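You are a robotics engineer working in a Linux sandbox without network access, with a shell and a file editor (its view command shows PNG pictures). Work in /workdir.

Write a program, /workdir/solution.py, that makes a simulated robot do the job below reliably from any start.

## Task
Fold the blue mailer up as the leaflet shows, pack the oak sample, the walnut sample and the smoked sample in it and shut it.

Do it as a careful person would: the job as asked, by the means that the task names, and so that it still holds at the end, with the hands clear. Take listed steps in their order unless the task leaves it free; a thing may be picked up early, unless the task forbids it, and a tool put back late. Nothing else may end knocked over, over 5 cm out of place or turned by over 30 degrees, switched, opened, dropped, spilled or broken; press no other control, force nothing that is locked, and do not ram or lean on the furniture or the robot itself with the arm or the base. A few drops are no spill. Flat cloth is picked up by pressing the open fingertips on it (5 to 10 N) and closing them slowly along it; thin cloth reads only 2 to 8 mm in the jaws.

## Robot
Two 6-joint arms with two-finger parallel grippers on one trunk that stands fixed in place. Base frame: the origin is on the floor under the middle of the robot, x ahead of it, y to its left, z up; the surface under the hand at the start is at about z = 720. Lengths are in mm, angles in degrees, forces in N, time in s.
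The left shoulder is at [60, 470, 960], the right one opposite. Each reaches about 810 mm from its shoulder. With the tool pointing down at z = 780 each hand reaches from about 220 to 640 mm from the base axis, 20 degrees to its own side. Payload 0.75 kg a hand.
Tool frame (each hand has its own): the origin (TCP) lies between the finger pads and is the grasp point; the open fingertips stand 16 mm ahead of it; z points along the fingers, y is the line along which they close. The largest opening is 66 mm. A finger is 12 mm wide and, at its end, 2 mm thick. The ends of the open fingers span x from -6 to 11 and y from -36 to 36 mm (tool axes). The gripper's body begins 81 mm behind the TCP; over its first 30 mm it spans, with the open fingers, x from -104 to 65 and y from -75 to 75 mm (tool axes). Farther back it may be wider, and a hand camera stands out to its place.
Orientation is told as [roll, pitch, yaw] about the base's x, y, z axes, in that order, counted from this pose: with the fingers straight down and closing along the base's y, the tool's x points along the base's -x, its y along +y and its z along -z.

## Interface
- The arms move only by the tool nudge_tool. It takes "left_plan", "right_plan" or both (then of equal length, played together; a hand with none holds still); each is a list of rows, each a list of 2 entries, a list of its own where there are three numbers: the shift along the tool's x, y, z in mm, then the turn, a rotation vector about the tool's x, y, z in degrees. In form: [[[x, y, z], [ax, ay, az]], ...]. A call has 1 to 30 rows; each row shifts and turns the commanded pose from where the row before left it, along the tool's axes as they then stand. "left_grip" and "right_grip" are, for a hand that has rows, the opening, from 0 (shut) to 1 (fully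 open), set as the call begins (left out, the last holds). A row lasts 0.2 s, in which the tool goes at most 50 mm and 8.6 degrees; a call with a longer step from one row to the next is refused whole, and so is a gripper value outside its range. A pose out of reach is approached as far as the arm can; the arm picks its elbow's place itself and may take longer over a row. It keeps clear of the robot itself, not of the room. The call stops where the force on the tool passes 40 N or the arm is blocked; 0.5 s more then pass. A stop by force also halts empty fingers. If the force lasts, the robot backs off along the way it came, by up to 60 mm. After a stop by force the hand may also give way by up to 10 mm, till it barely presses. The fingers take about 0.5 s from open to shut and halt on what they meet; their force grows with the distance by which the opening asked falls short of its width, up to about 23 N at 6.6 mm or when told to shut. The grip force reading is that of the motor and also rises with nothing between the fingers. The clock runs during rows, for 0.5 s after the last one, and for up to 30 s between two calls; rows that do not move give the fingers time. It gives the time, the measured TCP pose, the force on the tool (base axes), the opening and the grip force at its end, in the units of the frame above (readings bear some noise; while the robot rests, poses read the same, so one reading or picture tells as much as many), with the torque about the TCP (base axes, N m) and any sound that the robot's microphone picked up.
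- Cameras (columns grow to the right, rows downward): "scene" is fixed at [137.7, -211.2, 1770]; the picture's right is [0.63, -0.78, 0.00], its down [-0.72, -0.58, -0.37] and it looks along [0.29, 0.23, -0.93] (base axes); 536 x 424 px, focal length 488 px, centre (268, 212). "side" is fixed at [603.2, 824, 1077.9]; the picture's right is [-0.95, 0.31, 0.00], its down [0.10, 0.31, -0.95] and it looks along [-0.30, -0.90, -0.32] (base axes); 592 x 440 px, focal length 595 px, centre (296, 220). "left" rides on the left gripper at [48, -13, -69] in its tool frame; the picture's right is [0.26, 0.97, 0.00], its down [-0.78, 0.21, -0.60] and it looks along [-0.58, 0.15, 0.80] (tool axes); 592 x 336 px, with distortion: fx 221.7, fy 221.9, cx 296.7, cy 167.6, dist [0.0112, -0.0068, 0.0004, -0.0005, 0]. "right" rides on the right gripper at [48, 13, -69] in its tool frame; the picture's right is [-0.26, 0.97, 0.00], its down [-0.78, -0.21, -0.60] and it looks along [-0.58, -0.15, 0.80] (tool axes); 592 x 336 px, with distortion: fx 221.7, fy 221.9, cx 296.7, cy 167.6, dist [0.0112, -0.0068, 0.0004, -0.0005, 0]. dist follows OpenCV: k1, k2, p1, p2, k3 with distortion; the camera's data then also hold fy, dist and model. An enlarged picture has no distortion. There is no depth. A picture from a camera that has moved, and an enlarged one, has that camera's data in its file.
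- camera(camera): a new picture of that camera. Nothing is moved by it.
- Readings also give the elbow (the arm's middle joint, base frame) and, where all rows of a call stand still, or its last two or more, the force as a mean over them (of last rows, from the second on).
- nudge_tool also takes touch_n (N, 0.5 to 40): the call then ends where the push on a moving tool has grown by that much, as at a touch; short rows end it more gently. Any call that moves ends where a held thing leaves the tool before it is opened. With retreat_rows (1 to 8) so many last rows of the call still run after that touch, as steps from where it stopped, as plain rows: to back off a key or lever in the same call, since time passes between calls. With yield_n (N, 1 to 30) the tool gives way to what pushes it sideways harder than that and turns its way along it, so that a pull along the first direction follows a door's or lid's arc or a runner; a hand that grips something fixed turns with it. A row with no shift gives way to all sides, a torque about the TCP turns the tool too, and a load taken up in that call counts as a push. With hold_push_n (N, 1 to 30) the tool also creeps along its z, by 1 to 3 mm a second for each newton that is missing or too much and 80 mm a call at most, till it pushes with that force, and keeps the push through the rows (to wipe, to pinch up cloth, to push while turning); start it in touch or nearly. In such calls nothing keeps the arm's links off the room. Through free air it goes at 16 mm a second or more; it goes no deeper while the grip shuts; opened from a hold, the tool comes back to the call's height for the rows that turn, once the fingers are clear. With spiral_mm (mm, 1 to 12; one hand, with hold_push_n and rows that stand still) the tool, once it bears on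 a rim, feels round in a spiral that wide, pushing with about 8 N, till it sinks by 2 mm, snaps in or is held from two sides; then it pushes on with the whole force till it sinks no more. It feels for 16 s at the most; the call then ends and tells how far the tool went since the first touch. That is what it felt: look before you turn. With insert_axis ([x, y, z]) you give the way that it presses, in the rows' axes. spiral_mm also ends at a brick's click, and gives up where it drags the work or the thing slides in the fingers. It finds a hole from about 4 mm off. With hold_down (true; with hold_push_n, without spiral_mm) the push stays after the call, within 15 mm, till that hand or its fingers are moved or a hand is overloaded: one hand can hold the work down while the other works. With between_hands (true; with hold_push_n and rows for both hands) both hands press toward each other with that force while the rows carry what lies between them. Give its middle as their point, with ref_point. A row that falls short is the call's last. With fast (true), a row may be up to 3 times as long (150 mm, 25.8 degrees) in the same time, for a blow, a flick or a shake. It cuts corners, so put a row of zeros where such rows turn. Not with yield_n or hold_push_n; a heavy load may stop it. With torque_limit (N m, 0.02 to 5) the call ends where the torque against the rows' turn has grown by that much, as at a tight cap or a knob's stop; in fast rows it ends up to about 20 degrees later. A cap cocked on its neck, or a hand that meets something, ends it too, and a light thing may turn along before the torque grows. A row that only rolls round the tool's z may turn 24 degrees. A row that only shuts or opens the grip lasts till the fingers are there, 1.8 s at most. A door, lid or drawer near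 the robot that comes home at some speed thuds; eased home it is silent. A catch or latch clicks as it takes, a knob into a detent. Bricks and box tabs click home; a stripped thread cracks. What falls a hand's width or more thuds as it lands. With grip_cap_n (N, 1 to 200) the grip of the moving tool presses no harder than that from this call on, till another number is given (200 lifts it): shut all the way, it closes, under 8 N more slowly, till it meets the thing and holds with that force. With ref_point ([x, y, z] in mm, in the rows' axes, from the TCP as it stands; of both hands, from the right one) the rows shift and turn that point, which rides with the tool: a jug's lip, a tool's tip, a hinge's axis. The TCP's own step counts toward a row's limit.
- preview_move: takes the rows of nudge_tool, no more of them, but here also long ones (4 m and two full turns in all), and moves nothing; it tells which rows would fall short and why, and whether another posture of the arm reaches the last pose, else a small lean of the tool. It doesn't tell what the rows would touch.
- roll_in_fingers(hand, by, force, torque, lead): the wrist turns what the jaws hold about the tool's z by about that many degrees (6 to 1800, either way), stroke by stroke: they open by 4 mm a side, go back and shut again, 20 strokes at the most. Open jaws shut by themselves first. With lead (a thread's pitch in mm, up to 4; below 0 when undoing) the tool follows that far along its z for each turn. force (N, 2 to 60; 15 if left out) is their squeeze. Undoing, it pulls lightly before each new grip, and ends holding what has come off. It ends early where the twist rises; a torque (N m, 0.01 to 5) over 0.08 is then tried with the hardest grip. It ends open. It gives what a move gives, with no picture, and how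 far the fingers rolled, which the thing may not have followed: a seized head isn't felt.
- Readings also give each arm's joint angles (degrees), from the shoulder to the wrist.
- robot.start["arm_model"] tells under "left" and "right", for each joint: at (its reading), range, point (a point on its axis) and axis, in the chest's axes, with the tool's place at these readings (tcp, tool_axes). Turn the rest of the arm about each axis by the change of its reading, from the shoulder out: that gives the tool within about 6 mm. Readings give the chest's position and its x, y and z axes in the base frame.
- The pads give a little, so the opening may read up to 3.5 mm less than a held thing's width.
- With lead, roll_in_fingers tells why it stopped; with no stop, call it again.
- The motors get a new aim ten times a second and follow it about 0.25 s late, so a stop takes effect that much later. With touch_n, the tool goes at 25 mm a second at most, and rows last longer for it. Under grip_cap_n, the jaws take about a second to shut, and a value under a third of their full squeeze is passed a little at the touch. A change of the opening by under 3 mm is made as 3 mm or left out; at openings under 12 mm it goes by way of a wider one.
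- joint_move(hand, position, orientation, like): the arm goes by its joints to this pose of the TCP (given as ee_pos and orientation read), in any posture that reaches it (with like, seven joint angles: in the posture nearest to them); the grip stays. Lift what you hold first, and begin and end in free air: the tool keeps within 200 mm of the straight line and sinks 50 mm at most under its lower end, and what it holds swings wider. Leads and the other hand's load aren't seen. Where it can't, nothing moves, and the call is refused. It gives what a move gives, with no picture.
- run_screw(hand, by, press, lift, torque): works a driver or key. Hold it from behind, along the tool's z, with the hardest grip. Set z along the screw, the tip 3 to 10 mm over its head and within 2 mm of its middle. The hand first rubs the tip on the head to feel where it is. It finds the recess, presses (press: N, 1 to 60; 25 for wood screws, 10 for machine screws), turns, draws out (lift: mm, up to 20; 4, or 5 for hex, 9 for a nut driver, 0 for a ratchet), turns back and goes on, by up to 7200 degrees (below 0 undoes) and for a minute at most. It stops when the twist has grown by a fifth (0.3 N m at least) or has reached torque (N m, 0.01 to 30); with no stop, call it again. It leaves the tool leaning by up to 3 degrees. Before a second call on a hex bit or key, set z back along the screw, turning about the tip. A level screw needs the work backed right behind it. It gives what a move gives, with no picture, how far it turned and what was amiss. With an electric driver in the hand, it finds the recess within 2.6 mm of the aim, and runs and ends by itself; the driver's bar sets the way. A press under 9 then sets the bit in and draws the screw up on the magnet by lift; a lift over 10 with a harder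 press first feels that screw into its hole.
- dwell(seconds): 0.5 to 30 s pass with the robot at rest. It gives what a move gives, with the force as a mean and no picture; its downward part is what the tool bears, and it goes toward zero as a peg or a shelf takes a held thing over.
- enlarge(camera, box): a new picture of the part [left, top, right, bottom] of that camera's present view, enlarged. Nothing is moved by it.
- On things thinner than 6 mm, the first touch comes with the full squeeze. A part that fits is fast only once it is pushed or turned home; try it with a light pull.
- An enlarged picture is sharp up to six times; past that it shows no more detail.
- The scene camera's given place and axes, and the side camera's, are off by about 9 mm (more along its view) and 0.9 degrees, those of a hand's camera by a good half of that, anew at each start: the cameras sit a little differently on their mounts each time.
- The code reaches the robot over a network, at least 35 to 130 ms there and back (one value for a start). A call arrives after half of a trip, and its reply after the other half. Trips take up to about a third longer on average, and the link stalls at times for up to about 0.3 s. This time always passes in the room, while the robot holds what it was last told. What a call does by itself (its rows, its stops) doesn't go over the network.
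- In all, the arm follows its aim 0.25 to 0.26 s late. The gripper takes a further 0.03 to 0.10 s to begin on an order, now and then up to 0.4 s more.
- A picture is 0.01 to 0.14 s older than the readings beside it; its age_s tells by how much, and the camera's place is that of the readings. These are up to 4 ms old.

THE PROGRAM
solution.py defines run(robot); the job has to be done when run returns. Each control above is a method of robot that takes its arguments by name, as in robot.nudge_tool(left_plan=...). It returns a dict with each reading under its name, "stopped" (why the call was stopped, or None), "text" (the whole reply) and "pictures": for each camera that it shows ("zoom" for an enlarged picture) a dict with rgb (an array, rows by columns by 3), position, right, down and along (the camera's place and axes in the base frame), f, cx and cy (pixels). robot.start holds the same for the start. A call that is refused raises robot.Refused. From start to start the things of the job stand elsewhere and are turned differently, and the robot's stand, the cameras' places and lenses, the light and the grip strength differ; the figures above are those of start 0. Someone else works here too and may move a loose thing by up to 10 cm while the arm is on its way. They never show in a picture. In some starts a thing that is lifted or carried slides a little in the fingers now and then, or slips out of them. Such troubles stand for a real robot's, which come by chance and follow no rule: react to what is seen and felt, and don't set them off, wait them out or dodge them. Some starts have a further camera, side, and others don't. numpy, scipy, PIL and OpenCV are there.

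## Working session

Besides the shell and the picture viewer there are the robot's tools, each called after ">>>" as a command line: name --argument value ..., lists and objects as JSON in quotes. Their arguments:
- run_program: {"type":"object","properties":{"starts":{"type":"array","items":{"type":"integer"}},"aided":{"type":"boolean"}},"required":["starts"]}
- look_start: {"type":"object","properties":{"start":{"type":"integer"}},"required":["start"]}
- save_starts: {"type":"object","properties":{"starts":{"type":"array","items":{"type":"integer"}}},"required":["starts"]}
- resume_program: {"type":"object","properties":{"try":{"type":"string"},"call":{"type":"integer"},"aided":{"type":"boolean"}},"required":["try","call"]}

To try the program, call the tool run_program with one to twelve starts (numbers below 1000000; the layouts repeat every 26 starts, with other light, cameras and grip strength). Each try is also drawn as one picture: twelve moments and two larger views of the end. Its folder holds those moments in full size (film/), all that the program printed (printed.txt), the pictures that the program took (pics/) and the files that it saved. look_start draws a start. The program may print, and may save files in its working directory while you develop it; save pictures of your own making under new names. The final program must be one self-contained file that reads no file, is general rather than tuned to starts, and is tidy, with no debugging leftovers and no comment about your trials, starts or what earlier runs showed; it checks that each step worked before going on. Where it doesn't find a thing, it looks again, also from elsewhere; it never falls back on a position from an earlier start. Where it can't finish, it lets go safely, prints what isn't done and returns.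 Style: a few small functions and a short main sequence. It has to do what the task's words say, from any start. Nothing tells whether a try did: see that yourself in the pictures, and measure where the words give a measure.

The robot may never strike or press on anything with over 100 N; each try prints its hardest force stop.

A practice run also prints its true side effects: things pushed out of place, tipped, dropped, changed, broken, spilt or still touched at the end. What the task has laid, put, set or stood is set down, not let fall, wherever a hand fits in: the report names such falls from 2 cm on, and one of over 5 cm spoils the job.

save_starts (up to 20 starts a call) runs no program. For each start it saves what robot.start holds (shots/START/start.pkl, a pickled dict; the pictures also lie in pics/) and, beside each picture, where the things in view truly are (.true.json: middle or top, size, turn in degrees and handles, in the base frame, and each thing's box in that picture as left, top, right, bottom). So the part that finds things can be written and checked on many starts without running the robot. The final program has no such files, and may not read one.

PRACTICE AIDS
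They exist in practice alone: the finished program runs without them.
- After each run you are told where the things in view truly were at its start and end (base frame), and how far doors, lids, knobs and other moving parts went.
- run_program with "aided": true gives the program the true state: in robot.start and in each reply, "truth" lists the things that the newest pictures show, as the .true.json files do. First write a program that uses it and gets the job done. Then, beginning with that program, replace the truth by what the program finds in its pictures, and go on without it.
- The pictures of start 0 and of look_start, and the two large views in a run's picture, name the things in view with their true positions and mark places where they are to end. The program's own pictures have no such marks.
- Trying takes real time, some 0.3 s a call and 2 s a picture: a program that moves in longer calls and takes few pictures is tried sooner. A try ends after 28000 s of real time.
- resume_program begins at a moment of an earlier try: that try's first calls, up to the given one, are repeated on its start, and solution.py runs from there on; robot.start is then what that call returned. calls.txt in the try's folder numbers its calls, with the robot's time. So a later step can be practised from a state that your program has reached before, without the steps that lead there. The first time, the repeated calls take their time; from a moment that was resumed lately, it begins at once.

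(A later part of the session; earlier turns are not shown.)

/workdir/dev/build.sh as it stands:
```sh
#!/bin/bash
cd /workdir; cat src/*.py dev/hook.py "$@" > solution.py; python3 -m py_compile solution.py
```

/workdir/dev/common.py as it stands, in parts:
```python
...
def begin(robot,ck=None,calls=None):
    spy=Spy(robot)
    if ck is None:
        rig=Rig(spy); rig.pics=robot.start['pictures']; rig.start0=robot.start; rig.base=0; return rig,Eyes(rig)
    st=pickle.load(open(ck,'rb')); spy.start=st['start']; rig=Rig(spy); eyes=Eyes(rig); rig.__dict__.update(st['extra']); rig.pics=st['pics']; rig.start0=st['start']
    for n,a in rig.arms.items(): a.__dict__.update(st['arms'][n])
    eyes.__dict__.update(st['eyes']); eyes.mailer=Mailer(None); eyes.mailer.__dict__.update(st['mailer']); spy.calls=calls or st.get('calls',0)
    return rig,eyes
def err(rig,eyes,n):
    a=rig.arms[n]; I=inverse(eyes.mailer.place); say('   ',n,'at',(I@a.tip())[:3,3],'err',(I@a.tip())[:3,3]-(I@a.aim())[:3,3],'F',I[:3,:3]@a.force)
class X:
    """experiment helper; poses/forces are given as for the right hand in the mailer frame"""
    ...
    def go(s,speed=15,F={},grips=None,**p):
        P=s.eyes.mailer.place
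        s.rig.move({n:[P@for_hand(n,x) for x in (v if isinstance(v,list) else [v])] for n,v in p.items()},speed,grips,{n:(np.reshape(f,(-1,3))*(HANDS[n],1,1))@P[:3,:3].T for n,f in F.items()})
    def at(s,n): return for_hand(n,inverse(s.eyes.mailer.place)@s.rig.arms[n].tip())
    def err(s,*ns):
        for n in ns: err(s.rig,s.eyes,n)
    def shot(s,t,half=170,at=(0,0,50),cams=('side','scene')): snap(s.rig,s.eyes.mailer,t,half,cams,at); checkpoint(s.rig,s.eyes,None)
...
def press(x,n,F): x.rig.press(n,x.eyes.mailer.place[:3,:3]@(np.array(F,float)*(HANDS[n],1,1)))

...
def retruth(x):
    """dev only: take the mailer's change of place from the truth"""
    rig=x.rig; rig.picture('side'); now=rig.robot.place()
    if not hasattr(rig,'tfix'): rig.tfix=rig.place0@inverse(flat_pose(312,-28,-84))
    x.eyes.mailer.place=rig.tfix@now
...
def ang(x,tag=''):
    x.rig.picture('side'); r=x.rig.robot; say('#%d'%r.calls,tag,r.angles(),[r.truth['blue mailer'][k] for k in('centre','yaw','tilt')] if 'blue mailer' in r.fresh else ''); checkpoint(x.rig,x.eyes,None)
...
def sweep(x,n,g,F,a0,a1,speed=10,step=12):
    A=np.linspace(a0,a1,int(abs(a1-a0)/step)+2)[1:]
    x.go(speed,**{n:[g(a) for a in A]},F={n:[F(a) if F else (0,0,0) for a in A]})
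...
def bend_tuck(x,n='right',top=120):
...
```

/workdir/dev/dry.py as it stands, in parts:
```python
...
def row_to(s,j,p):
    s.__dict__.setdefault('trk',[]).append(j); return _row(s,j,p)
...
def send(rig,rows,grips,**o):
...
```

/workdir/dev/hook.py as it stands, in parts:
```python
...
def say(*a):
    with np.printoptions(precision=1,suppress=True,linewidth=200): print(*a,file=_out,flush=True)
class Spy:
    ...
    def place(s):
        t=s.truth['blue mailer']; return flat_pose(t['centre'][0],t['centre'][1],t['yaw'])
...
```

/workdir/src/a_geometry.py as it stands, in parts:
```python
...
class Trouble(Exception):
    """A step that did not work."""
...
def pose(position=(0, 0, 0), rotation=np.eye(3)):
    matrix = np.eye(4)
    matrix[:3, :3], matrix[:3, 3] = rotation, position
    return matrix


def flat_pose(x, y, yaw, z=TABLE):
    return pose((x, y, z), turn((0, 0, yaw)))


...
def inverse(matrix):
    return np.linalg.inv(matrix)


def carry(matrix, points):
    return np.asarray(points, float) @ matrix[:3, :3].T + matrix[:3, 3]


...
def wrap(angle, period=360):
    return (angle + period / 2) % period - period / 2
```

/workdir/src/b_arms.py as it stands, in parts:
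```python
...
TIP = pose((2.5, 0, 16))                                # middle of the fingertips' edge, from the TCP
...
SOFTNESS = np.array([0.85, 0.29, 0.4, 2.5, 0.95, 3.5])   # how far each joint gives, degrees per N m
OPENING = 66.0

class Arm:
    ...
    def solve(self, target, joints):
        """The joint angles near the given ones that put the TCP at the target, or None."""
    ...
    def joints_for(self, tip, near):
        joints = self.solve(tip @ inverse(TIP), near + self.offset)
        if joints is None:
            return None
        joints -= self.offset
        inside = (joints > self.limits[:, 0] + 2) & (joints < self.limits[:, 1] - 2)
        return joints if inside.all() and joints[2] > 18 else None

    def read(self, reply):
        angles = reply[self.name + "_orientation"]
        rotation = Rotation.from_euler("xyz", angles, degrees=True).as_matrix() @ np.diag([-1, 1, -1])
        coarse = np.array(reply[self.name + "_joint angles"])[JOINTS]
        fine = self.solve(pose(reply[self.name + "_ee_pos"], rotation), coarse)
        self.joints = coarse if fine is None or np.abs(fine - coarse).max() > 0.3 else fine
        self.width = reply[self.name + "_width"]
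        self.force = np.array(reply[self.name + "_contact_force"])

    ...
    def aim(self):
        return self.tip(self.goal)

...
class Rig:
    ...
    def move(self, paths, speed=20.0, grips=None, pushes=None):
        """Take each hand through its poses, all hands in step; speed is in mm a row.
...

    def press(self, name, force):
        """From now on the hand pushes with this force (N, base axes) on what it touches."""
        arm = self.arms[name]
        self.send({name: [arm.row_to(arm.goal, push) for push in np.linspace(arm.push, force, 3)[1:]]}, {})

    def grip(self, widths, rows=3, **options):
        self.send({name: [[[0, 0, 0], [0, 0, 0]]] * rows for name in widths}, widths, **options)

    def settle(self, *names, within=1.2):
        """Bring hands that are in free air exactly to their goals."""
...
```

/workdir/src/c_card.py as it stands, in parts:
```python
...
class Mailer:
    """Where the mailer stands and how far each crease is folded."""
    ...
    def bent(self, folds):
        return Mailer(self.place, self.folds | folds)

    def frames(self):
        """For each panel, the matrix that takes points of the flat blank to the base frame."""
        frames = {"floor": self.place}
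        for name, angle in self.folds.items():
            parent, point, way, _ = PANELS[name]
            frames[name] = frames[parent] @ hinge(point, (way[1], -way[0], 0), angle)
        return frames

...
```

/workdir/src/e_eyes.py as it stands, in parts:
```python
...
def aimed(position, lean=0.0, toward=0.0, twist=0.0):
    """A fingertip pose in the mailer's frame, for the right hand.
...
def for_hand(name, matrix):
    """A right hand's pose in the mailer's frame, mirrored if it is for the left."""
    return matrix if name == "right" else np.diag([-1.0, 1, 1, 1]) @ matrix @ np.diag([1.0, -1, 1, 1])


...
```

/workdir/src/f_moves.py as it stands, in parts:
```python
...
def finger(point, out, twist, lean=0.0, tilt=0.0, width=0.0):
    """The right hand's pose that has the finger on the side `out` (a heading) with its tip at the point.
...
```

View /workdir/dev/a.png

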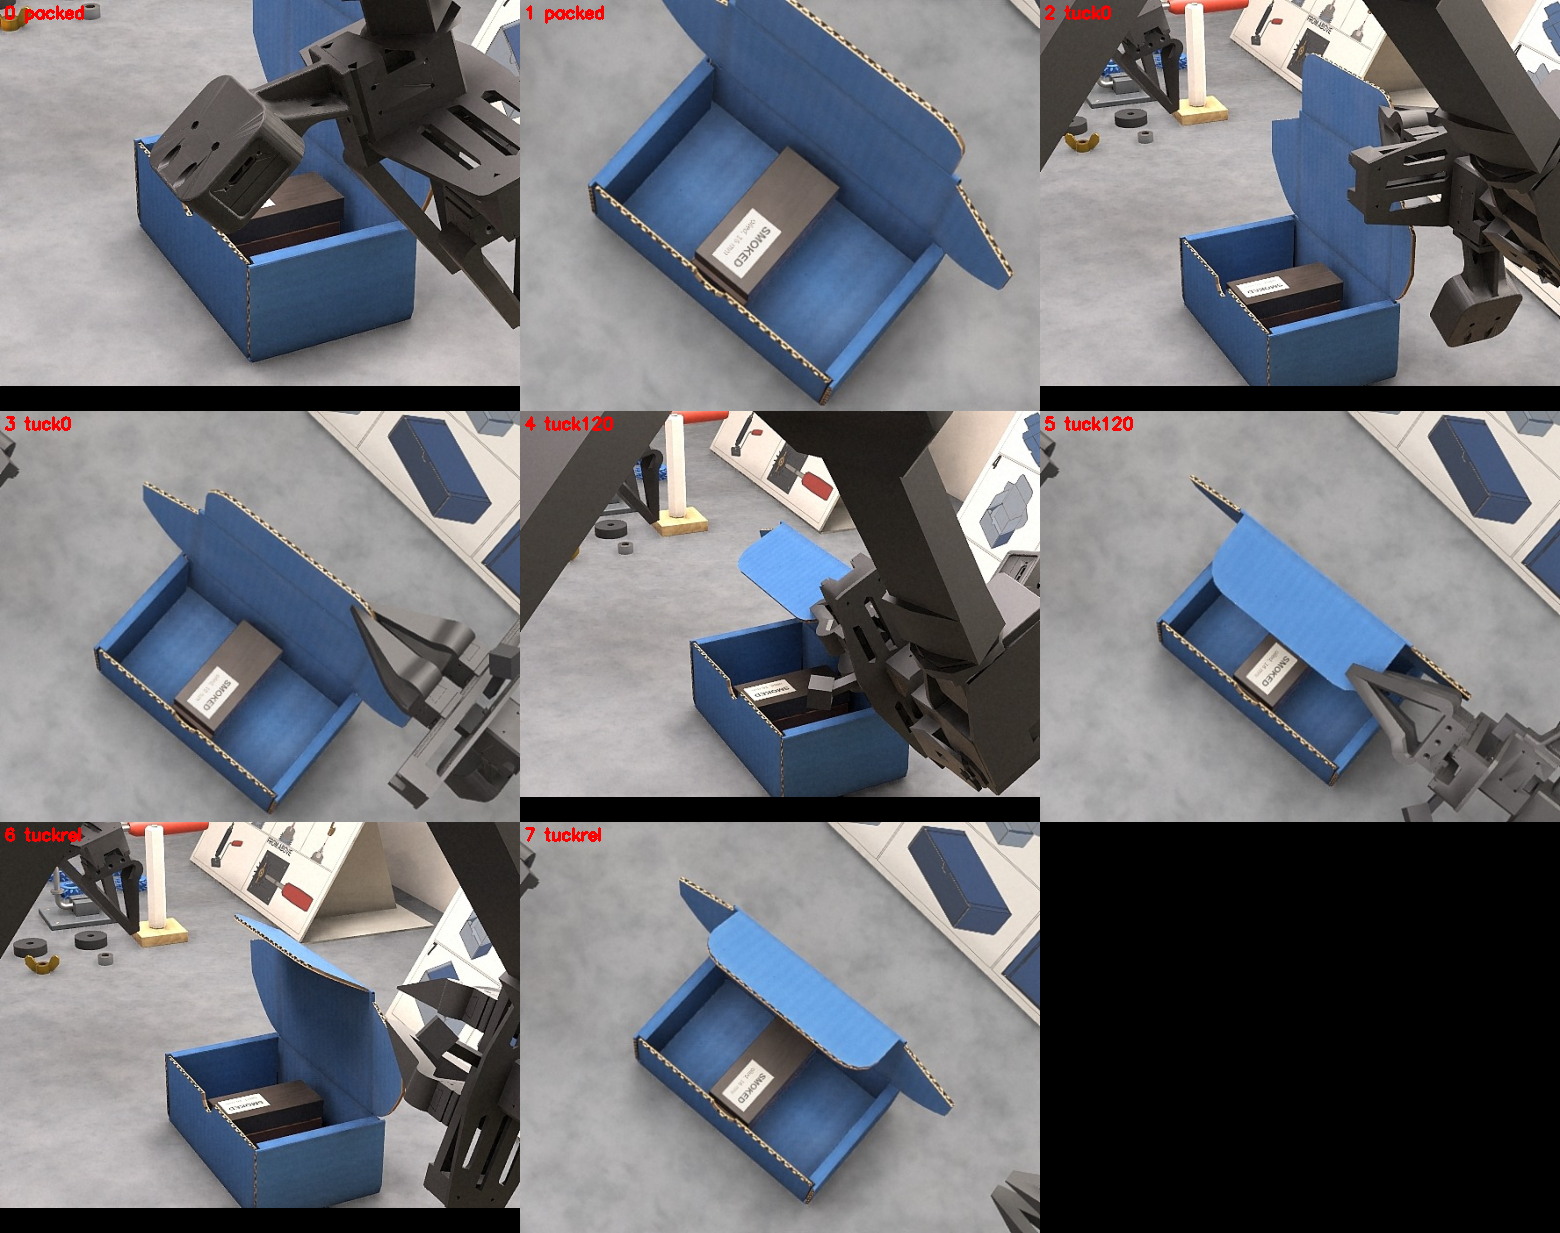

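```bash
cd /workdir
cat >> dev/common.py <<'EOF'
def pinch2(x,n,u=20,z=47,lean=8,force=8):
    p=aimed((u,-51.5,z),lean,0,-180)
    x.go(30,**{n:[aimed((200,-70,110),18,0,-90),aimed((110,-65,90),12,0,-180),pose((0,-3,35))@p]},grips={n:24}); x.go(10,**{n:p}); x.rig.settle(n); x.rig.grip({n:0},5); say('pinch',x.rig.arms[n].width); press(x,n,(0,0,-force))
def unpinch(x,n):
    press(x,n,(0,0,0)); x.rig.grip({n:20},3); x.go(20,**{n:[pose((0,-4,35))@x.at(n),aimed((110,-70,90),12,0,-180),aimed((220,-70,110),25,0,-90)]})
def wing(x,n,top=153,s=36,a=58):
    m=x.eyes.mailer
    def g(e):
        F=inverse(m.place)@m.bent({'right wing':e}).frames()['right wing']; y=np.interp(e,(-30,60,150),(15,0,-20))
        return aimed(carry(F,(77+s,112.4+a,-5)),65,y,y)
    F=lambda e: 1.5*(inverse(m.place)@m.bent({'right wing':e}).frames()['right wing'])[:3,2]
    x.go(30,**{n:[aimed((220,0,110),45),pose((70,0,0))@g(-40)]},grips={n:0}); x.go(10,**{n:g(-40)})
    sweep(x,n,g,F,-40,top,6); x.rig.robot.dwell(seconds=5); x.shot('held',130,(0,20,100),('scene',))
    sweep(x,n,g,None,top,70); x.go(15,**{n:pose((80,0,0))@g(70)}); ang(x,'rel')
def vee(lam,tau,tilt,w=None,d=25,e=25,lean=None,on='both'):
    F=Mailer(np.eye(4),{'back':90,'lid':lam,'tuck':tau}).frames(); A=carry(F['tuck'],(15,212+d,0)); B=carry(F['lid'],(15,212-e,0))
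    if lean is None: lean=np.degrees(np.arctan2(B[2]-A[2],B[1]-A[1]))
    if on=='tuck': return finger(A,-90,0,lean,tilt,w)
    if on=='lid': return finger(B,90,0,-lean,tilt,w)
    w=np.linalg.norm(A-B); return finger(A,-90,0,lean,tilt,w),w
def close_lid(x,n='right',t0=72):
    rig=x.rig
    g=lambda lam: vee(lam,t0+min(max(lam,0),10)*0.6,np.interp(lam,(0,50),(25,12)),56,lean=0,on='tuck')
    x.go(30,**{n:[aimed((200,20,220),25,0,0),pose((0,0,30))@g(0)]},grips={n:56}); rig.settle(n)
    x.go(4,**{n:g(0)}); sweep(x,n,g,None,0,25,5); x.shot('l25',130,(0,0,80)); sweep(x,n,g,None,25,48,5); x.shot('l48',130,(0,0,80))
    for lam,tau,tilt in((49,80,12),(50,92,10),(50,105,8),(50,118,6)):
        p,w=vee(lam,tau,tilt); x.go(3,**{n:p},grips={n:w}); rig.grip({n:w},1); x.err(n); ang(x,'w%.0f'%w)
    x.shot('squeezed',130,(0,0,80))
    x.go(2,**{n:[vee(l,118,4)[0] for l in(55,60)]}); x.shot('entered',130,(0,0,80))
    lean=29; p=lambda lam,w: vee(lam,100,np.interp(lam,(60,90),(4,12)),w,lean=np.interp(lam,(60,90),(lean,5)),on='lid')
    x.go(3,**{n:p(61,36)},grips={n:36}); rig.grip({n:36},1); ang(x,'w36')
    x.go(3,**{n:p(64,48)},grips={n:48}); ang(x,'w48')
    x.go(3,**{n:[p(l,48) for l in(70,80,90)]},F={n:(0,0,-3)}); x.err(n); ang(x,'90'); press(x,n,(0,0,-10)); rig.robot.dwell(seconds=5); x.shot('pressed',130,(0,0,80))
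    press(x,n,(0,0,0)); x.go(3,**{n:pose((0,0,20))@p(90,48)}); x.go(20,**{n:[pose((0,0,70))@p(90,48),aimed((250,0,150),15,0,0)]}); x.shot('off',130,(0,0,60)); rig.robot.dwell(seconds=10); ang(x,'later')
EOF
cat > dev/e23.py <<'EOF'
@safe
def run(robot):
    rig,eyes=begin(robot,'/workdir/runs/037_start25/ck_476.pkl'); x=X(rig,eyes); retruth(x)
    bend_tuck(x,top=140); retruth(x); eyes.mailer.folds.update(tuck=72)
    pinch2(x,'left',force=0); a=rig.arms['left']; to=flat_pose(370,0,-90)
    rig.move({'left':to@inverse(eyes.mailer.place)@a.aim()},5); eyes.mailer.place=to; press(x,'left',(0,0,-8)); retruth(x)
    wing(x,'right'); eyes.mailer.folds['right wing']=90
    unpinch(x,'left'); retruth(x); pinch2(x,'right'); retruth(x); wing(x,'left'); eyes.mailer.folds['left wing']=90
    x.go(30,left=aimed((260,-20,130),30,0,0)); unpinch(x,'right'); retruth(x); x.shot('wings',130,(0,0,80))
    eyes.mailer.folds.update(dict.fromkeys(['back','tuck','left wing','right wing'],0))
    close_lid(x)
EOF
dev/build.sh dev/common.py dev/e23.py; python3 dev/dry.py | grep -v "\] finger -2 [a-z]* f./front$"
```

```text
L964[bend_tuck(x,top=140); retruth(x); eyes.mailer] finger 2 right f-/lid
L964[bend_tuck(x,top=140); retruth(x); eyes.mailer] finger 2 right f-/lid
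L965[pinch2(x,'left',force=0); a=rig.arms['left'];] the left hand cannot reach [331. 182. 830.]
TROUBLE the left hand cannot reach [331. 182. 830.]
dry done
```

```bash
cd /workdir; python3 - <<'EOF'
s=open('src/b_arms.py').read()
s=s.replace('''    def read(self, reply):''','''    def posture(self, tip):
        """The joint angles that put the fingertips there with the wrist bent its usual way, or None."""
        for roll in (-90, 0, 90):
            joints = self.solve(tip @ inverse(TIP), self.rest * (1, 1, 1, 0, 1, 0) + (0, 0, 0, 0, 0, roll))
            if joints is not None:
                if joints[4] < 0:
                    joints = joints * (1, 1, 1, 1, -1, 1) + (0, 0, 0, 180, 0, 180)
                joints = self.joints_for(tip, wrap(joints) - self.offset)
            if joints is not None:
                return joints
        return None

    def read(self, reply):''',1)
s=s.replace('''    def press(self, name, force):''','''    def travel(self, tips, grips=None):
        """Take hands through free air by their joints."""
        goals = {name: self.arms[name].posture(tip) for name, tip in tips.items()}
        if any(goal is None for goal in goals.values()):
            raise Trouble("a hand cannot reach its place")
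        count = int(max(np.abs((goal - self.arms[name].goal) / PACE).sum() for name, goal in goals.items())) + 2
        self.send({name: [self.arms[name].row_to(joints, np.zeros(3))
                          for joints in np.linspace(self.arms[name].goal, goal, count)[1:]]
                   for name, goal in goals.items()}, grips or {})

    def press(self, name, force):''',1)
s=s.replace("OPENING = 66.0","PACE = np.array([3.6, 3.6, 4.5, 7, 7, 7])                # degrees a row, for one joint alone\nOPENING = 66.0")
open('src/b_arms.py','w').write(s)
s=open('dev/common.py').read()
s=s.replace("x.go(30,**{n:[aimed((200,-70,110),18,0,-90),aimed((110,-65,90),12,0,-180),","jto(x,n,aimed((220,-60,110),15,0,-180)); x.go(30,**{n:[aimed((110,-65,90),12,0,-180),")
s=s.replace("aimed((220,-70,110),25,0,-90)]})","aimed((220,-60,110),15,0,-180)]})")
s=s.replace("x.go(30,**{n:[aimed((220,0,110),45),pose((70,0,0))@g(-40)]},grips={n:0})","jto(x,n,pose((110,0,10))@g(-40),0)")
s=s.replace("x.go(30,**{n:[aimed((200,20,220),25,0,0),pose","jto(x,n,aimed((220,20,200),25,0,0)); x.go(30,**{n:[pose")
s+='''def jto(x,n,p,w=None): x.rig.travel({n:x.eyes.mailer.place@for_hand(n,p)},None if w is None else {n:w})
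'''
open('dev/common.py','w').write(s)
EOF
dev/build.sh dev/common.py dev/e23.py; python3 dev/dry.py | grep -v "\] finger -2 [a-z]* f./front$"
```

```text
L988[bend_tuck(x,top=140); retruth(x); eyes.mailer] finger 2 right f-/lid
L988[bend_tuck(x,top=140); retruth(x); eyes.mailer] finger 2 right f-/lid
L989[pinch2(x,'left',force=0); a=rig.arms['left'];] card -6 left rail/tuck
L989[pinch2(x,'left',force=0); a=rig.arms['left'];] card -11 left rail/tuck
L989[pinch2(x,'left',force=0); a=rig.arms['left'];] finger -2 left f-/front; card -1 left rail/tuck
L989[pinch2(x,'left',force=0); a=rig.arms['left'];] finger -2 left f-/front; card -1 left rail/tuck
L990[rig.move({'left':to@inverse(eyes.mailer.place] finger -5 left f-/front; card -1 left rail/tuck
L990[rig.move({'left':to@inverse(eyes.mailer.place] finger -2 left f-/front; card -1 left rail/tuck
L992[unpinch(x,'left'); retruth(x); pinch2(x,'righ] finger -2 left f-/front; card -1 left rail/tuck
L992[unpinch(x,'left'); retruth(x); pinch2(x,'righ] card -1 left rail/tuck
L992[unpinch(x,'left'); retruth(x); pinch2(x,'righ] card -11 left rail/tuck
L992[unpinch(x,'left'); retruth(x); pinch2(x,'righ] card -6 right rail/tuck
L992[unpinch(x,'left'); retruth(x); pinch2(x,'righ] card -11 right rail/tuck
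L992[unpinch(x,'left'); retruth(x); pinch2(x,'righ] finger -2 right f+/front; card -1 right rail/tuck
L992[unpinch(x,'left'); retruth(x); pinch2(x,'righ] finger -2 right f+/front; card -1 right rail/tuck
L993[x.go(30,left=aimed((260,-20,130),30,0,0)); un] finger -2 right f+/front; card -1 right rail/tuck
L993[x.go(30,left=aimed((260,-20,130),30,0,0)); un] card -1 right rail/tuck
L993[x.go(30,left=aimed((260,-20,130),30,0,0)); un] card -11 right rail/tuck
dry done
```

```bash
cd /workdir; ls; ls src dev; wc -l src/*.py dev/common.py
```

```text
__pycache__
dev
pics
runs
shots
solution.py
src
start0
dev:
a.png
an.py
b.png
base.py
build.sh
common.py
dry.py
e1.py
e10.py
e11.py
e12.py
e13.py
e14.py
e15.py
e16.py
e17.py
e18.py
e19.py
e2.py
e20.py
e21.py
e22.py
e23.py
e3.py
e4.py
e5.py
e6.py
e7.py
e8.py
e9.py
geo.py
hook.py
kin.py
lay.py
m0.png
m1.png
m2.png
mont.py
pnp.py
reach.py
rect.py
show.py
t1.py
tq.py
tq2.py

src:
a_geometry.py
b_arms.py
c_card.py
d_vision.py
e_eyes.py
f_moves.py
   80 src/a_geometry.py
  215 src/b_arms.py
   86 src/c_card.py
  174 src/d_vision.py
   84 src/e_eyes.py
   23 src/f_moves.py
  273 dev/common.py
  935 total
```

```bash
cd /workdir; cat src/a_geometry.py src/b_arms.py src/c_card.py
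```

```text
"""Fold the blue mailer as its leaflet shows, pack the three wood samples and shut it.

Lengths are in mm, angles in degrees, poses are 4 x 4 matrices. The mailer's frame lies on
the table under the middle of its floor: u to the right, v toward the lid, w up.
"""
import cv2
import numpy as np
from scipy import ndimage
from scipy.optimize import least_squares
from scipy.spatial.transform import Rotation

TABLE = 720.0
CARD = 3.0
HANDS = {"left": -1, "right": 1}


class Trouble(Exception):
    """A step that did not work."""


class Slip(Trouble):
    """The robot stopped because what lay between its fingers gave way."""


# ---------------------------------------------------------------- geometry

def unit(vector):
    vector = np.asarray(vector, float)
    return vector / np.linalg.norm(vector)


def turn(vector):
    """The rotation matrix of a rotation vector in degrees."""
    return cv2.Rodrigues(np.radians(np.asarray(vector, float)))[0]


def turn_vector(matrix):
    return np.degrees(Rotation.from_matrix(matrix[:3, :3]).as_rotvec())


def pose(position=(0, 0, 0), rotation=np.eye(3)):
    matrix = np.eye(4)
    matrix[:3, :3], matrix[:3, 3] = rotation, position
    return matrix


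def flat_pose(x, y, yaw, z=TABLE):
    return pose((x, y, z), turn((0, 0, yaw)))


def yaw_of(matrix):
    return np.degrees(np.arctan2(matrix[1, 0], matrix[0, 0]))


def hinge(point, axis, angle):
    rotation = turn(np.asarray(axis) * angle)
    return pose(point - rotation @ point, rotation)


def inverse(matrix):
    return np.linalg.inv(matrix)


def carry(matrix, points):
    return np.asarray(points, float) @ matrix[:3, :3].T + matrix[:3, 3]


def between(a, b, share):
    swing = turn_vector(a[:3, :3].T @ b[:3, :3])
    return pose(a[:3, 3] + (b[:3, 3] - a[:3, 3]) * share, a[:3, :3] @ turn(swing * share))


def gap(a, b):
    """Distance and angle between two poses."""
    return np.linalg.norm(a[:3, 3] - b[:3, 3]), np.linalg.norm(turn_vector(a[:3, :3].T @ b[:3, :3]))


def wrap(angle, period=360):
    return (angle + period / 2) % period - period / 2


# ---------------------------------------------------------------- the arms

TIP = pose((2.5, 0, 16))                                # middle of the fingertips' edge, from the TCP
JOINTS = [0, 1, 3, 4, 5, 6]                             # the readings that are real joints
FRICTION = np.array([0.25, 0.68, 0.42, 0.2, 0.25, 0.2])  # how far each joint trails its command
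SOFTNESS = np.array([0.85, 0.29, 0.4, 2.5, 0.95, 3.5])   # how far each joint gives, degrees per N m
PACE = np.array([3.6, 3.6, 4.5, 7, 7, 7])                # degrees a row, for one joint alone
OPENING = 66.0


class Arm:
    """One arm's model. Poses are those of the fingertips as they truly stand."""

    def __init__(self, name, start):
        model, chest = start["arm_model"][name], np.array(start["chest position"])
        self.name = name
        self.rest = np.array(model["at"])[JOINTS]
        self.limits = np.array(model["range"])[JOINTS]
        self.points = np.array(model["point"])[JOINTS] + chest
        self.axes = [unit(axis) for axis in np.array(model["axis"])[JOINTS]]
        tool_axes = Rotation.from_matrix(np.array(model["tool_axes"]).T).as_matrix()
        self.tool = pose(model["tcp"] + chest, tool_axes)
        self.offset = np.zeros(6)                       # true minus read joint angles
        self.lag = np.array([FRICTION, -FRICTION])      # read minus commanded, going down and going up
        self.read(start)
        self.mount = inverse(self.chain(self.joints)[0]) @ camera_pose(start["pictures"][name])
        self.adopt()

    def chain(self, joints):
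        """The TCP's pose and the joints' points and axes."""
        motion, points, axes = np.eye(4), [], []
        for point, axis, angle in zip(self.points, self.axes, joints - self.rest):
            points.append(carry(motion, point))
            axes.append(motion[:3, :3] @ axis)
            motion = motion @ hinge(point, axis, angle)
        return motion @ self.tool, np.array(points), np.array(axes)

    def solve(self, target, joints):
        """The joint angles near the given ones that put the TCP at the target, or None."""
        joints = np.array(joints, float)
        for _ in range(40):
            now, points, axes = self.chain(joints)
            error = np.r_[target[:3, 3] - now[:3, 3], turn_vector(target[:3, :3] @ now[:3, :3].T)]
            if np.abs(error).max() < 0.01:
                return joints
            jacobian = np.vstack([np.radians(np.cross(axes, now[:3, 3] - points).T), axes.T])
            step = np.linalg.solve(jacobian.T @ jacobian + 1e-4 * np.eye(6), jacobian.T @ error)
            joints += step * min(1, 15 / np.abs(step).max())
        return None

    def joints_for(self, tip, near):
        joints = self.solve(tip @ inverse(TIP), near + self.offset)
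        if joints is None:
            return None
        joints -= self.offset
        inside = (joints > self.limits[:, 0] + 2) & (joints < self.limits[:, 1] - 2)
        return joints if inside.all() and joints[2] > 18 else None

    def posture(self, tip):
        """The joint angles that put the fingertips there with the wrist bent its usual way, or None."""
        for roll in (-90, 0, 90):
            joints = self.solve(tip @ inverse(TIP), self.rest * (1, 1, 1, 0, 1, 0) + (0, 0, 0, 0, 0, roll))
            if joints is not None:
                if joints[4] < 0:
                    joints = joints * (1, 1, 1, 1, -1, 1) + (0, 0, 0, 180, 0, 180)
                joints = self.joints_for(tip, wrap(joints) - self.offset)
            if joints is not None:
                return joints
        return None

    def read(self, reply):
        angles = reply[self.name + "_orientation"]
        rotation = Rotation.from_euler("xyz", angles, degrees=True).as_matrix() @ np.diag([-1, 1, -1])
        coarse = np.array(reply[self.name + "_joint angles"])[JOINTS]
        fine = self.solve(pose(reply[self.name + "_ee_pos"], rotation), coarse)
        self.joints = coarse if fine is None or np.abs(fine - coarse).max() > 0.3 else fine
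        self.width = reply[self.name + "_width"]
        self.force = np.array(reply[self.name + "_contact_force"])

    def adopt(self):
        """Take the place where the arm stands as its goal and its command."""
        self.goal, self.command = self.joints.copy(), self.joints.copy()
        self.drive, self.trim, self.push = np.zeros(6), np.zeros(6), np.zeros(3)

    def tip(self, joints=None):
        return self.chain((self.joints if joints is None else joints) + self.offset)[0] @ TIP

    def aim(self):
        return self.tip(self.goal)

    def levers(self, joints):
        tool, points, axes = self.chain(joints)
        return np.cross(axes, (tool @ TIP)[:3, 3] - points)

    def row_to(self, joints, push):
        """The row that brings the joints there, leading each by what friction and the wanted push hold back."""
        self.drive = np.clip(self.drive + (joints - self.goal) / 0.06, -1, 1)
        self.trim *= np.exp(-np.abs(joints - self.goal))
        share = (self.drive + 1) / 2
        command = joints + self.trim - (self.lag[0] * (1 - share) + self.lag[1] * share)
        command += SOFTNESS * (self.levers(joints) @ push) / 1000
        step = inverse(self.chain(self.command)[0]) @ self.chain(command)[0]
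        self.goal, self.command, self.push = joints, command, push
        return [step[:3, 3].tolist(), turn_vector(step).tolist()]

    def learn(self):
        """Learn the joints' friction from what they, at rest in free air, miss of their goal."""
        for joint in np.flatnonzero(np.abs(self.drive) == 1):
            self.lag[int(self.drive[joint] > 0), joint] -= 0.15 * np.clip(self.goal - self.joints, -1, 1)[joint]

    def correct(self):
        """Drive on the joints that are to blame for the fingertips' error."""
        levers = np.radians(np.linalg.norm(self.levers(self.joints), axis=1))
        miss = np.clip(self.goal - self.joints, -1, 1)
        for joint in np.flatnonzero(np.abs(miss) * levers > 0.5):
            if miss[joint] * self.drive[joint] > 0.99 * abs(miss[joint]):
                self.trim[joint] += 0.7 * miss[joint]
            else:
                self.drive[joint], self.trim[joint] = np.sign(miss[joint]), 0


class Rig:
    """The robot: moves its fingertips along paths and takes pictures."""

    def __init__(self, robot):
        self.robot = robot
        self.arms = {name: Arm(name, robot.start) for name in HANDS}
        self.heard = ""

    def send(self, rows, grips, **options):
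        count = max(len(own) for own in rows.values())
        for first in range(0, count, 30):
            arguments = {name + "_plan": own[first:first + 30] for name, own in rows.items()}
            arguments.update({name + "_grip": width / OPENING for name, width in grips.items()})
            self.take(self.robot.nudge_tool(**arguments, **options))

    def take(self, reply):
        self.heard += reply["text"]
        for arm in self.arms.values():
            arm.read(reply)
        if reply["stopped"]:
            for arm in self.arms.values():
                arm.adopt()
            raise (Slip if "left the tool" in reply["stopped"] else Trouble)(reply["stopped"])

    def move(self, paths, speed=20.0, grips=None, pushes=None):
        """Take each hand through its poses, all hands in step; speed is in mm a row.

        pushes gives, for a hand, the force (N, base axes) that it is to put on the work at each pose.
        """
        paths = {name: np.reshape(path, (-1, 4, 4)) for name, path in paths.items()}
        pushes = {name: np.reshape((pushes or {}).get(name, self.arms[name].push), (-1, 3)) for name in paths}
        tracks = {name: [(self.arms[name].goal, self.arms[name].push)] for name in paths}
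        last = {name: self.arms[name].aim() for name in paths}
        for index in range(max(len(path) for path in paths.values())):
            goals = {name: path[min(index, len(path) - 1)] for name, path in paths.items()}
            gaps = np.array([gap(last[name], goals[name]) for name in paths])
            count = int(np.ceil(max(gaps[:, 0].max() / speed, gaps[:, 1].max() / min(5, speed / 2), 0.5)))
            for name, track in tracks.items():
                forces = np.linspace(track[-1][1], pushes[name][min(index, len(pushes[name]) - 1)], count + 1)
                for step in range(1, count + 1):
                    joints = self.arms[name].joints_for(between(last[name], goals[name], step / count), track[-1][0])
                    if joints is None:
                        raise Trouble(f"the {name} hand cannot reach {goals[name][:3, 3].round()}")
                    track.append((joints, forces[step]))
            last = goals
        try:
            self.send({name: [self.arms[name].row_to(*step) for step in track[1:]]
                       for name, track in tracks.items()}, grips or {})
        except Slip:
            self.move(last, speed, grips, {name: track[-1][1] for name, track in tracks.items()})

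    def travel(self, tips, grips=None):
        """Take hands through free air by their joints."""
        goals = {name: self.arms[name].posture(tip) for name, tip in tips.items()}
        if any(goal is None for goal in goals.values()):
            raise Trouble("a hand cannot reach its place")
        count = int(max(np.abs((goal - self.arms[name].goal) / PACE).sum() for name, goal in goals.items())) + 2
        self.send({name: [self.arms[name].row_to(joints, np.zeros(3))
                          for joints in np.linspace(self.arms[name].goal, goal, count)[1:]]
                   for name, goal in goals.items()}, grips or {})

    def press(self, name, force):
        """From now on the hand pushes with this force (N, base axes) on what it touches."""
        arm = self.arms[name]
        self.send({name: [arm.row_to(arm.goal, push) for push in np.linspace(arm.push, force, 3)[1:]]}, {})

    def grip(self, widths, rows=3, **options):
        self.send({name: [[[0, 0, 0], [0, 0, 0]]] * rows for name in widths}, widths, **options)

    def settle(self, *names, within=1.2):
        """Bring hands that are in free air exactly to their goals."""
        for name in names:
            self.arms[name].learn()
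        for _ in range(5):
            off = [self.arms[name] for name in names if gap(self.arms[name].tip(), self.arms[name].aim())[0] > within]
            if not off:
                return
            for arm in off:
                arm.correct()
            self.send({arm.name: [arm.row_to(arm.goal, arm.push)] for arm in off}, {})

    def picture(self, camera, box=None):
        if box is None:
            reply = self.robot.camera(camera=camera)
        else:
            reply = self.robot.enlarge(camera=camera, box=[float(edge) for edge in box])
        return next(iter(reply["pictures"].values()))


def camera_pose(picture):
    axes = np.column_stack([picture["right"], picture["down"], picture["along"]])
    return pose(picture["position"], Rotation.from_matrix(axes).as_matrix())


# ---------------------------------------------------------------- the mailer's shape

def across(half):
    """A whole outline from its right half."""
    return half + [(-u, v) for u, v in half[::-1]]


def lengthwise(half):
    """A whole outline from its far half."""
    return [(u, -v) for u, v in half] + half[::-1]


def cut_panels():
    """name: (parent, a point of the crease, the way the panel lies from it, outline), all in the flat blank."""
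    ear = [(85, 54.5), (128.7, 54.5), (132.3, 58), (132.3, 94.5), (107, 108.5), (85, 110.3)]
    wing = [(77, 115), (86.5, 116.5), (104, 126), (117, 139.6), (129.3, 157), (129.3, 188), (77, 206)]
    panels = {
        "floor": (None, (0, 0), (0, 1), across([(88.2, -51.5), (88.2, 51.5)])),
        "front": ("floor", (0, -51.5), (0, -1), across([(4, -103), (10.7, -112.8), (85, -112.8), (85, -51.5)])),
        "back": ("floor", (0, 51.5), (0, 1), across([(85, 51.5), (85, 112.4)])),
        "lid": ("back", (0, 112.4), (0, 1), across([(77, 112.4), (77, 212)])),
        "tuck": ("lid", (0, 212), (0, 1), across([(72.5, 212), (72.5, 249), (70, 259), (62.5, 266.5), (52.5, 269)])),
    }
    for hand, side in HANDS.items():
        for name, parent, crease, outline in (
                ("front ear", "front", 85, [(u, -v) for u, v in ear[::-1]]),
                ("back ear", "back", 85, ear),
                ("wing", "lid", 77, wing),
                ("outer", "floor", 88.2, lengthwise([(88.2, 52), (149.3, 53)])),
                ("top", hand + " outer", 149.3, lengthwise([(149.3, 49.3), (156.1, 49)])),
                ("inner", hand + " top", 156.1, lengthwise([(156.1, 49), (215, 46)]))):
            panels[f"{hand} {name}"] = (parent, (side * crease, 0), (side, 0),
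                                        [(side * u, v) for u, v in outline][::side])
    return {name: (parent, np.array([*point, CARD / 2]), np.array([*way, 0.0]), np.array(outline, float))
            for name, (parent, point, way, outline) in panels.items()}


PANELS = cut_panels()


def rim_samples(name, spacing=4.0):
    """Points round a panel's outline, with their outward normals."""
    outline, samples = PANELS[name][3], []
    for a, b in zip(outline, np.roll(outline, -1, axis=0)):
        count, way = int(np.linalg.norm(b - a) // spacing), unit(b - a)
        samples += [(*(a + (b - a) * (step + 0.5) / count), 0, way[1], -way[0], 0) for step in range(count)]
    return np.array(samples)


RIMS = {name: rim_samples(name) for name in PANELS}


class Mailer:
    """Where the mailer stands and how far each crease is folded."""

    def __init__(self, place, folds=None):
        self.place = place
        self.folds = dict.fromkeys(list(PANELS)[1:], 0.0) | (folds or {})

    def bent(self, folds):
        return Mailer(self.place, self.folds | folds)

    def frames(self):
        """For each panel, the matrix that takes points of the flat blank to the base frame."""
        frames = {"floor": self.place}
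        for name, angle in self.folds.items():
            parent, point, way, _ = PANELS[name]
            frames[name] = frames[parent] @ hinge(point, (way[1], -way[0], 0), angle)
        return frames

    def covers(self, eye, points):
        """How far from the eye each ray through a point first meets card, as a share of the way to the point."""
        nearest = np.full(len(points), np.inf)
        for name, frame in self.frames().items():
            start, ends = carry(inverse(frame), eye), carry(inverse(frame), points)
            share = ((CARD if start[2] > CARD / 2 else 0) - start[2]) / (ends[:, 2] - start[2] + 1e-9)
            hits = (start + share[:, None] * (ends - start))[:, :2]
            outline = PANELS[name][3]
            a, b = outline[:, None], np.roll(outline, -1, axis=0)[:, None]
            spans = (a[..., 1] > hits[:, 1]) != (b[..., 1] > hits[:, 1])
            crossing = a[..., 0] + (hits[:, 1] - a[..., 1]) * (b - a)[..., 0] / ((b - a)[..., 1] + 1e-9)
            inside = (spans & (crossing > hits[:, 0])).sum(axis=0) % 2 == 1
            nearest = np.where(inside & (share > 0), np.minimum(nearest, share), nearest)
        return nearest
```

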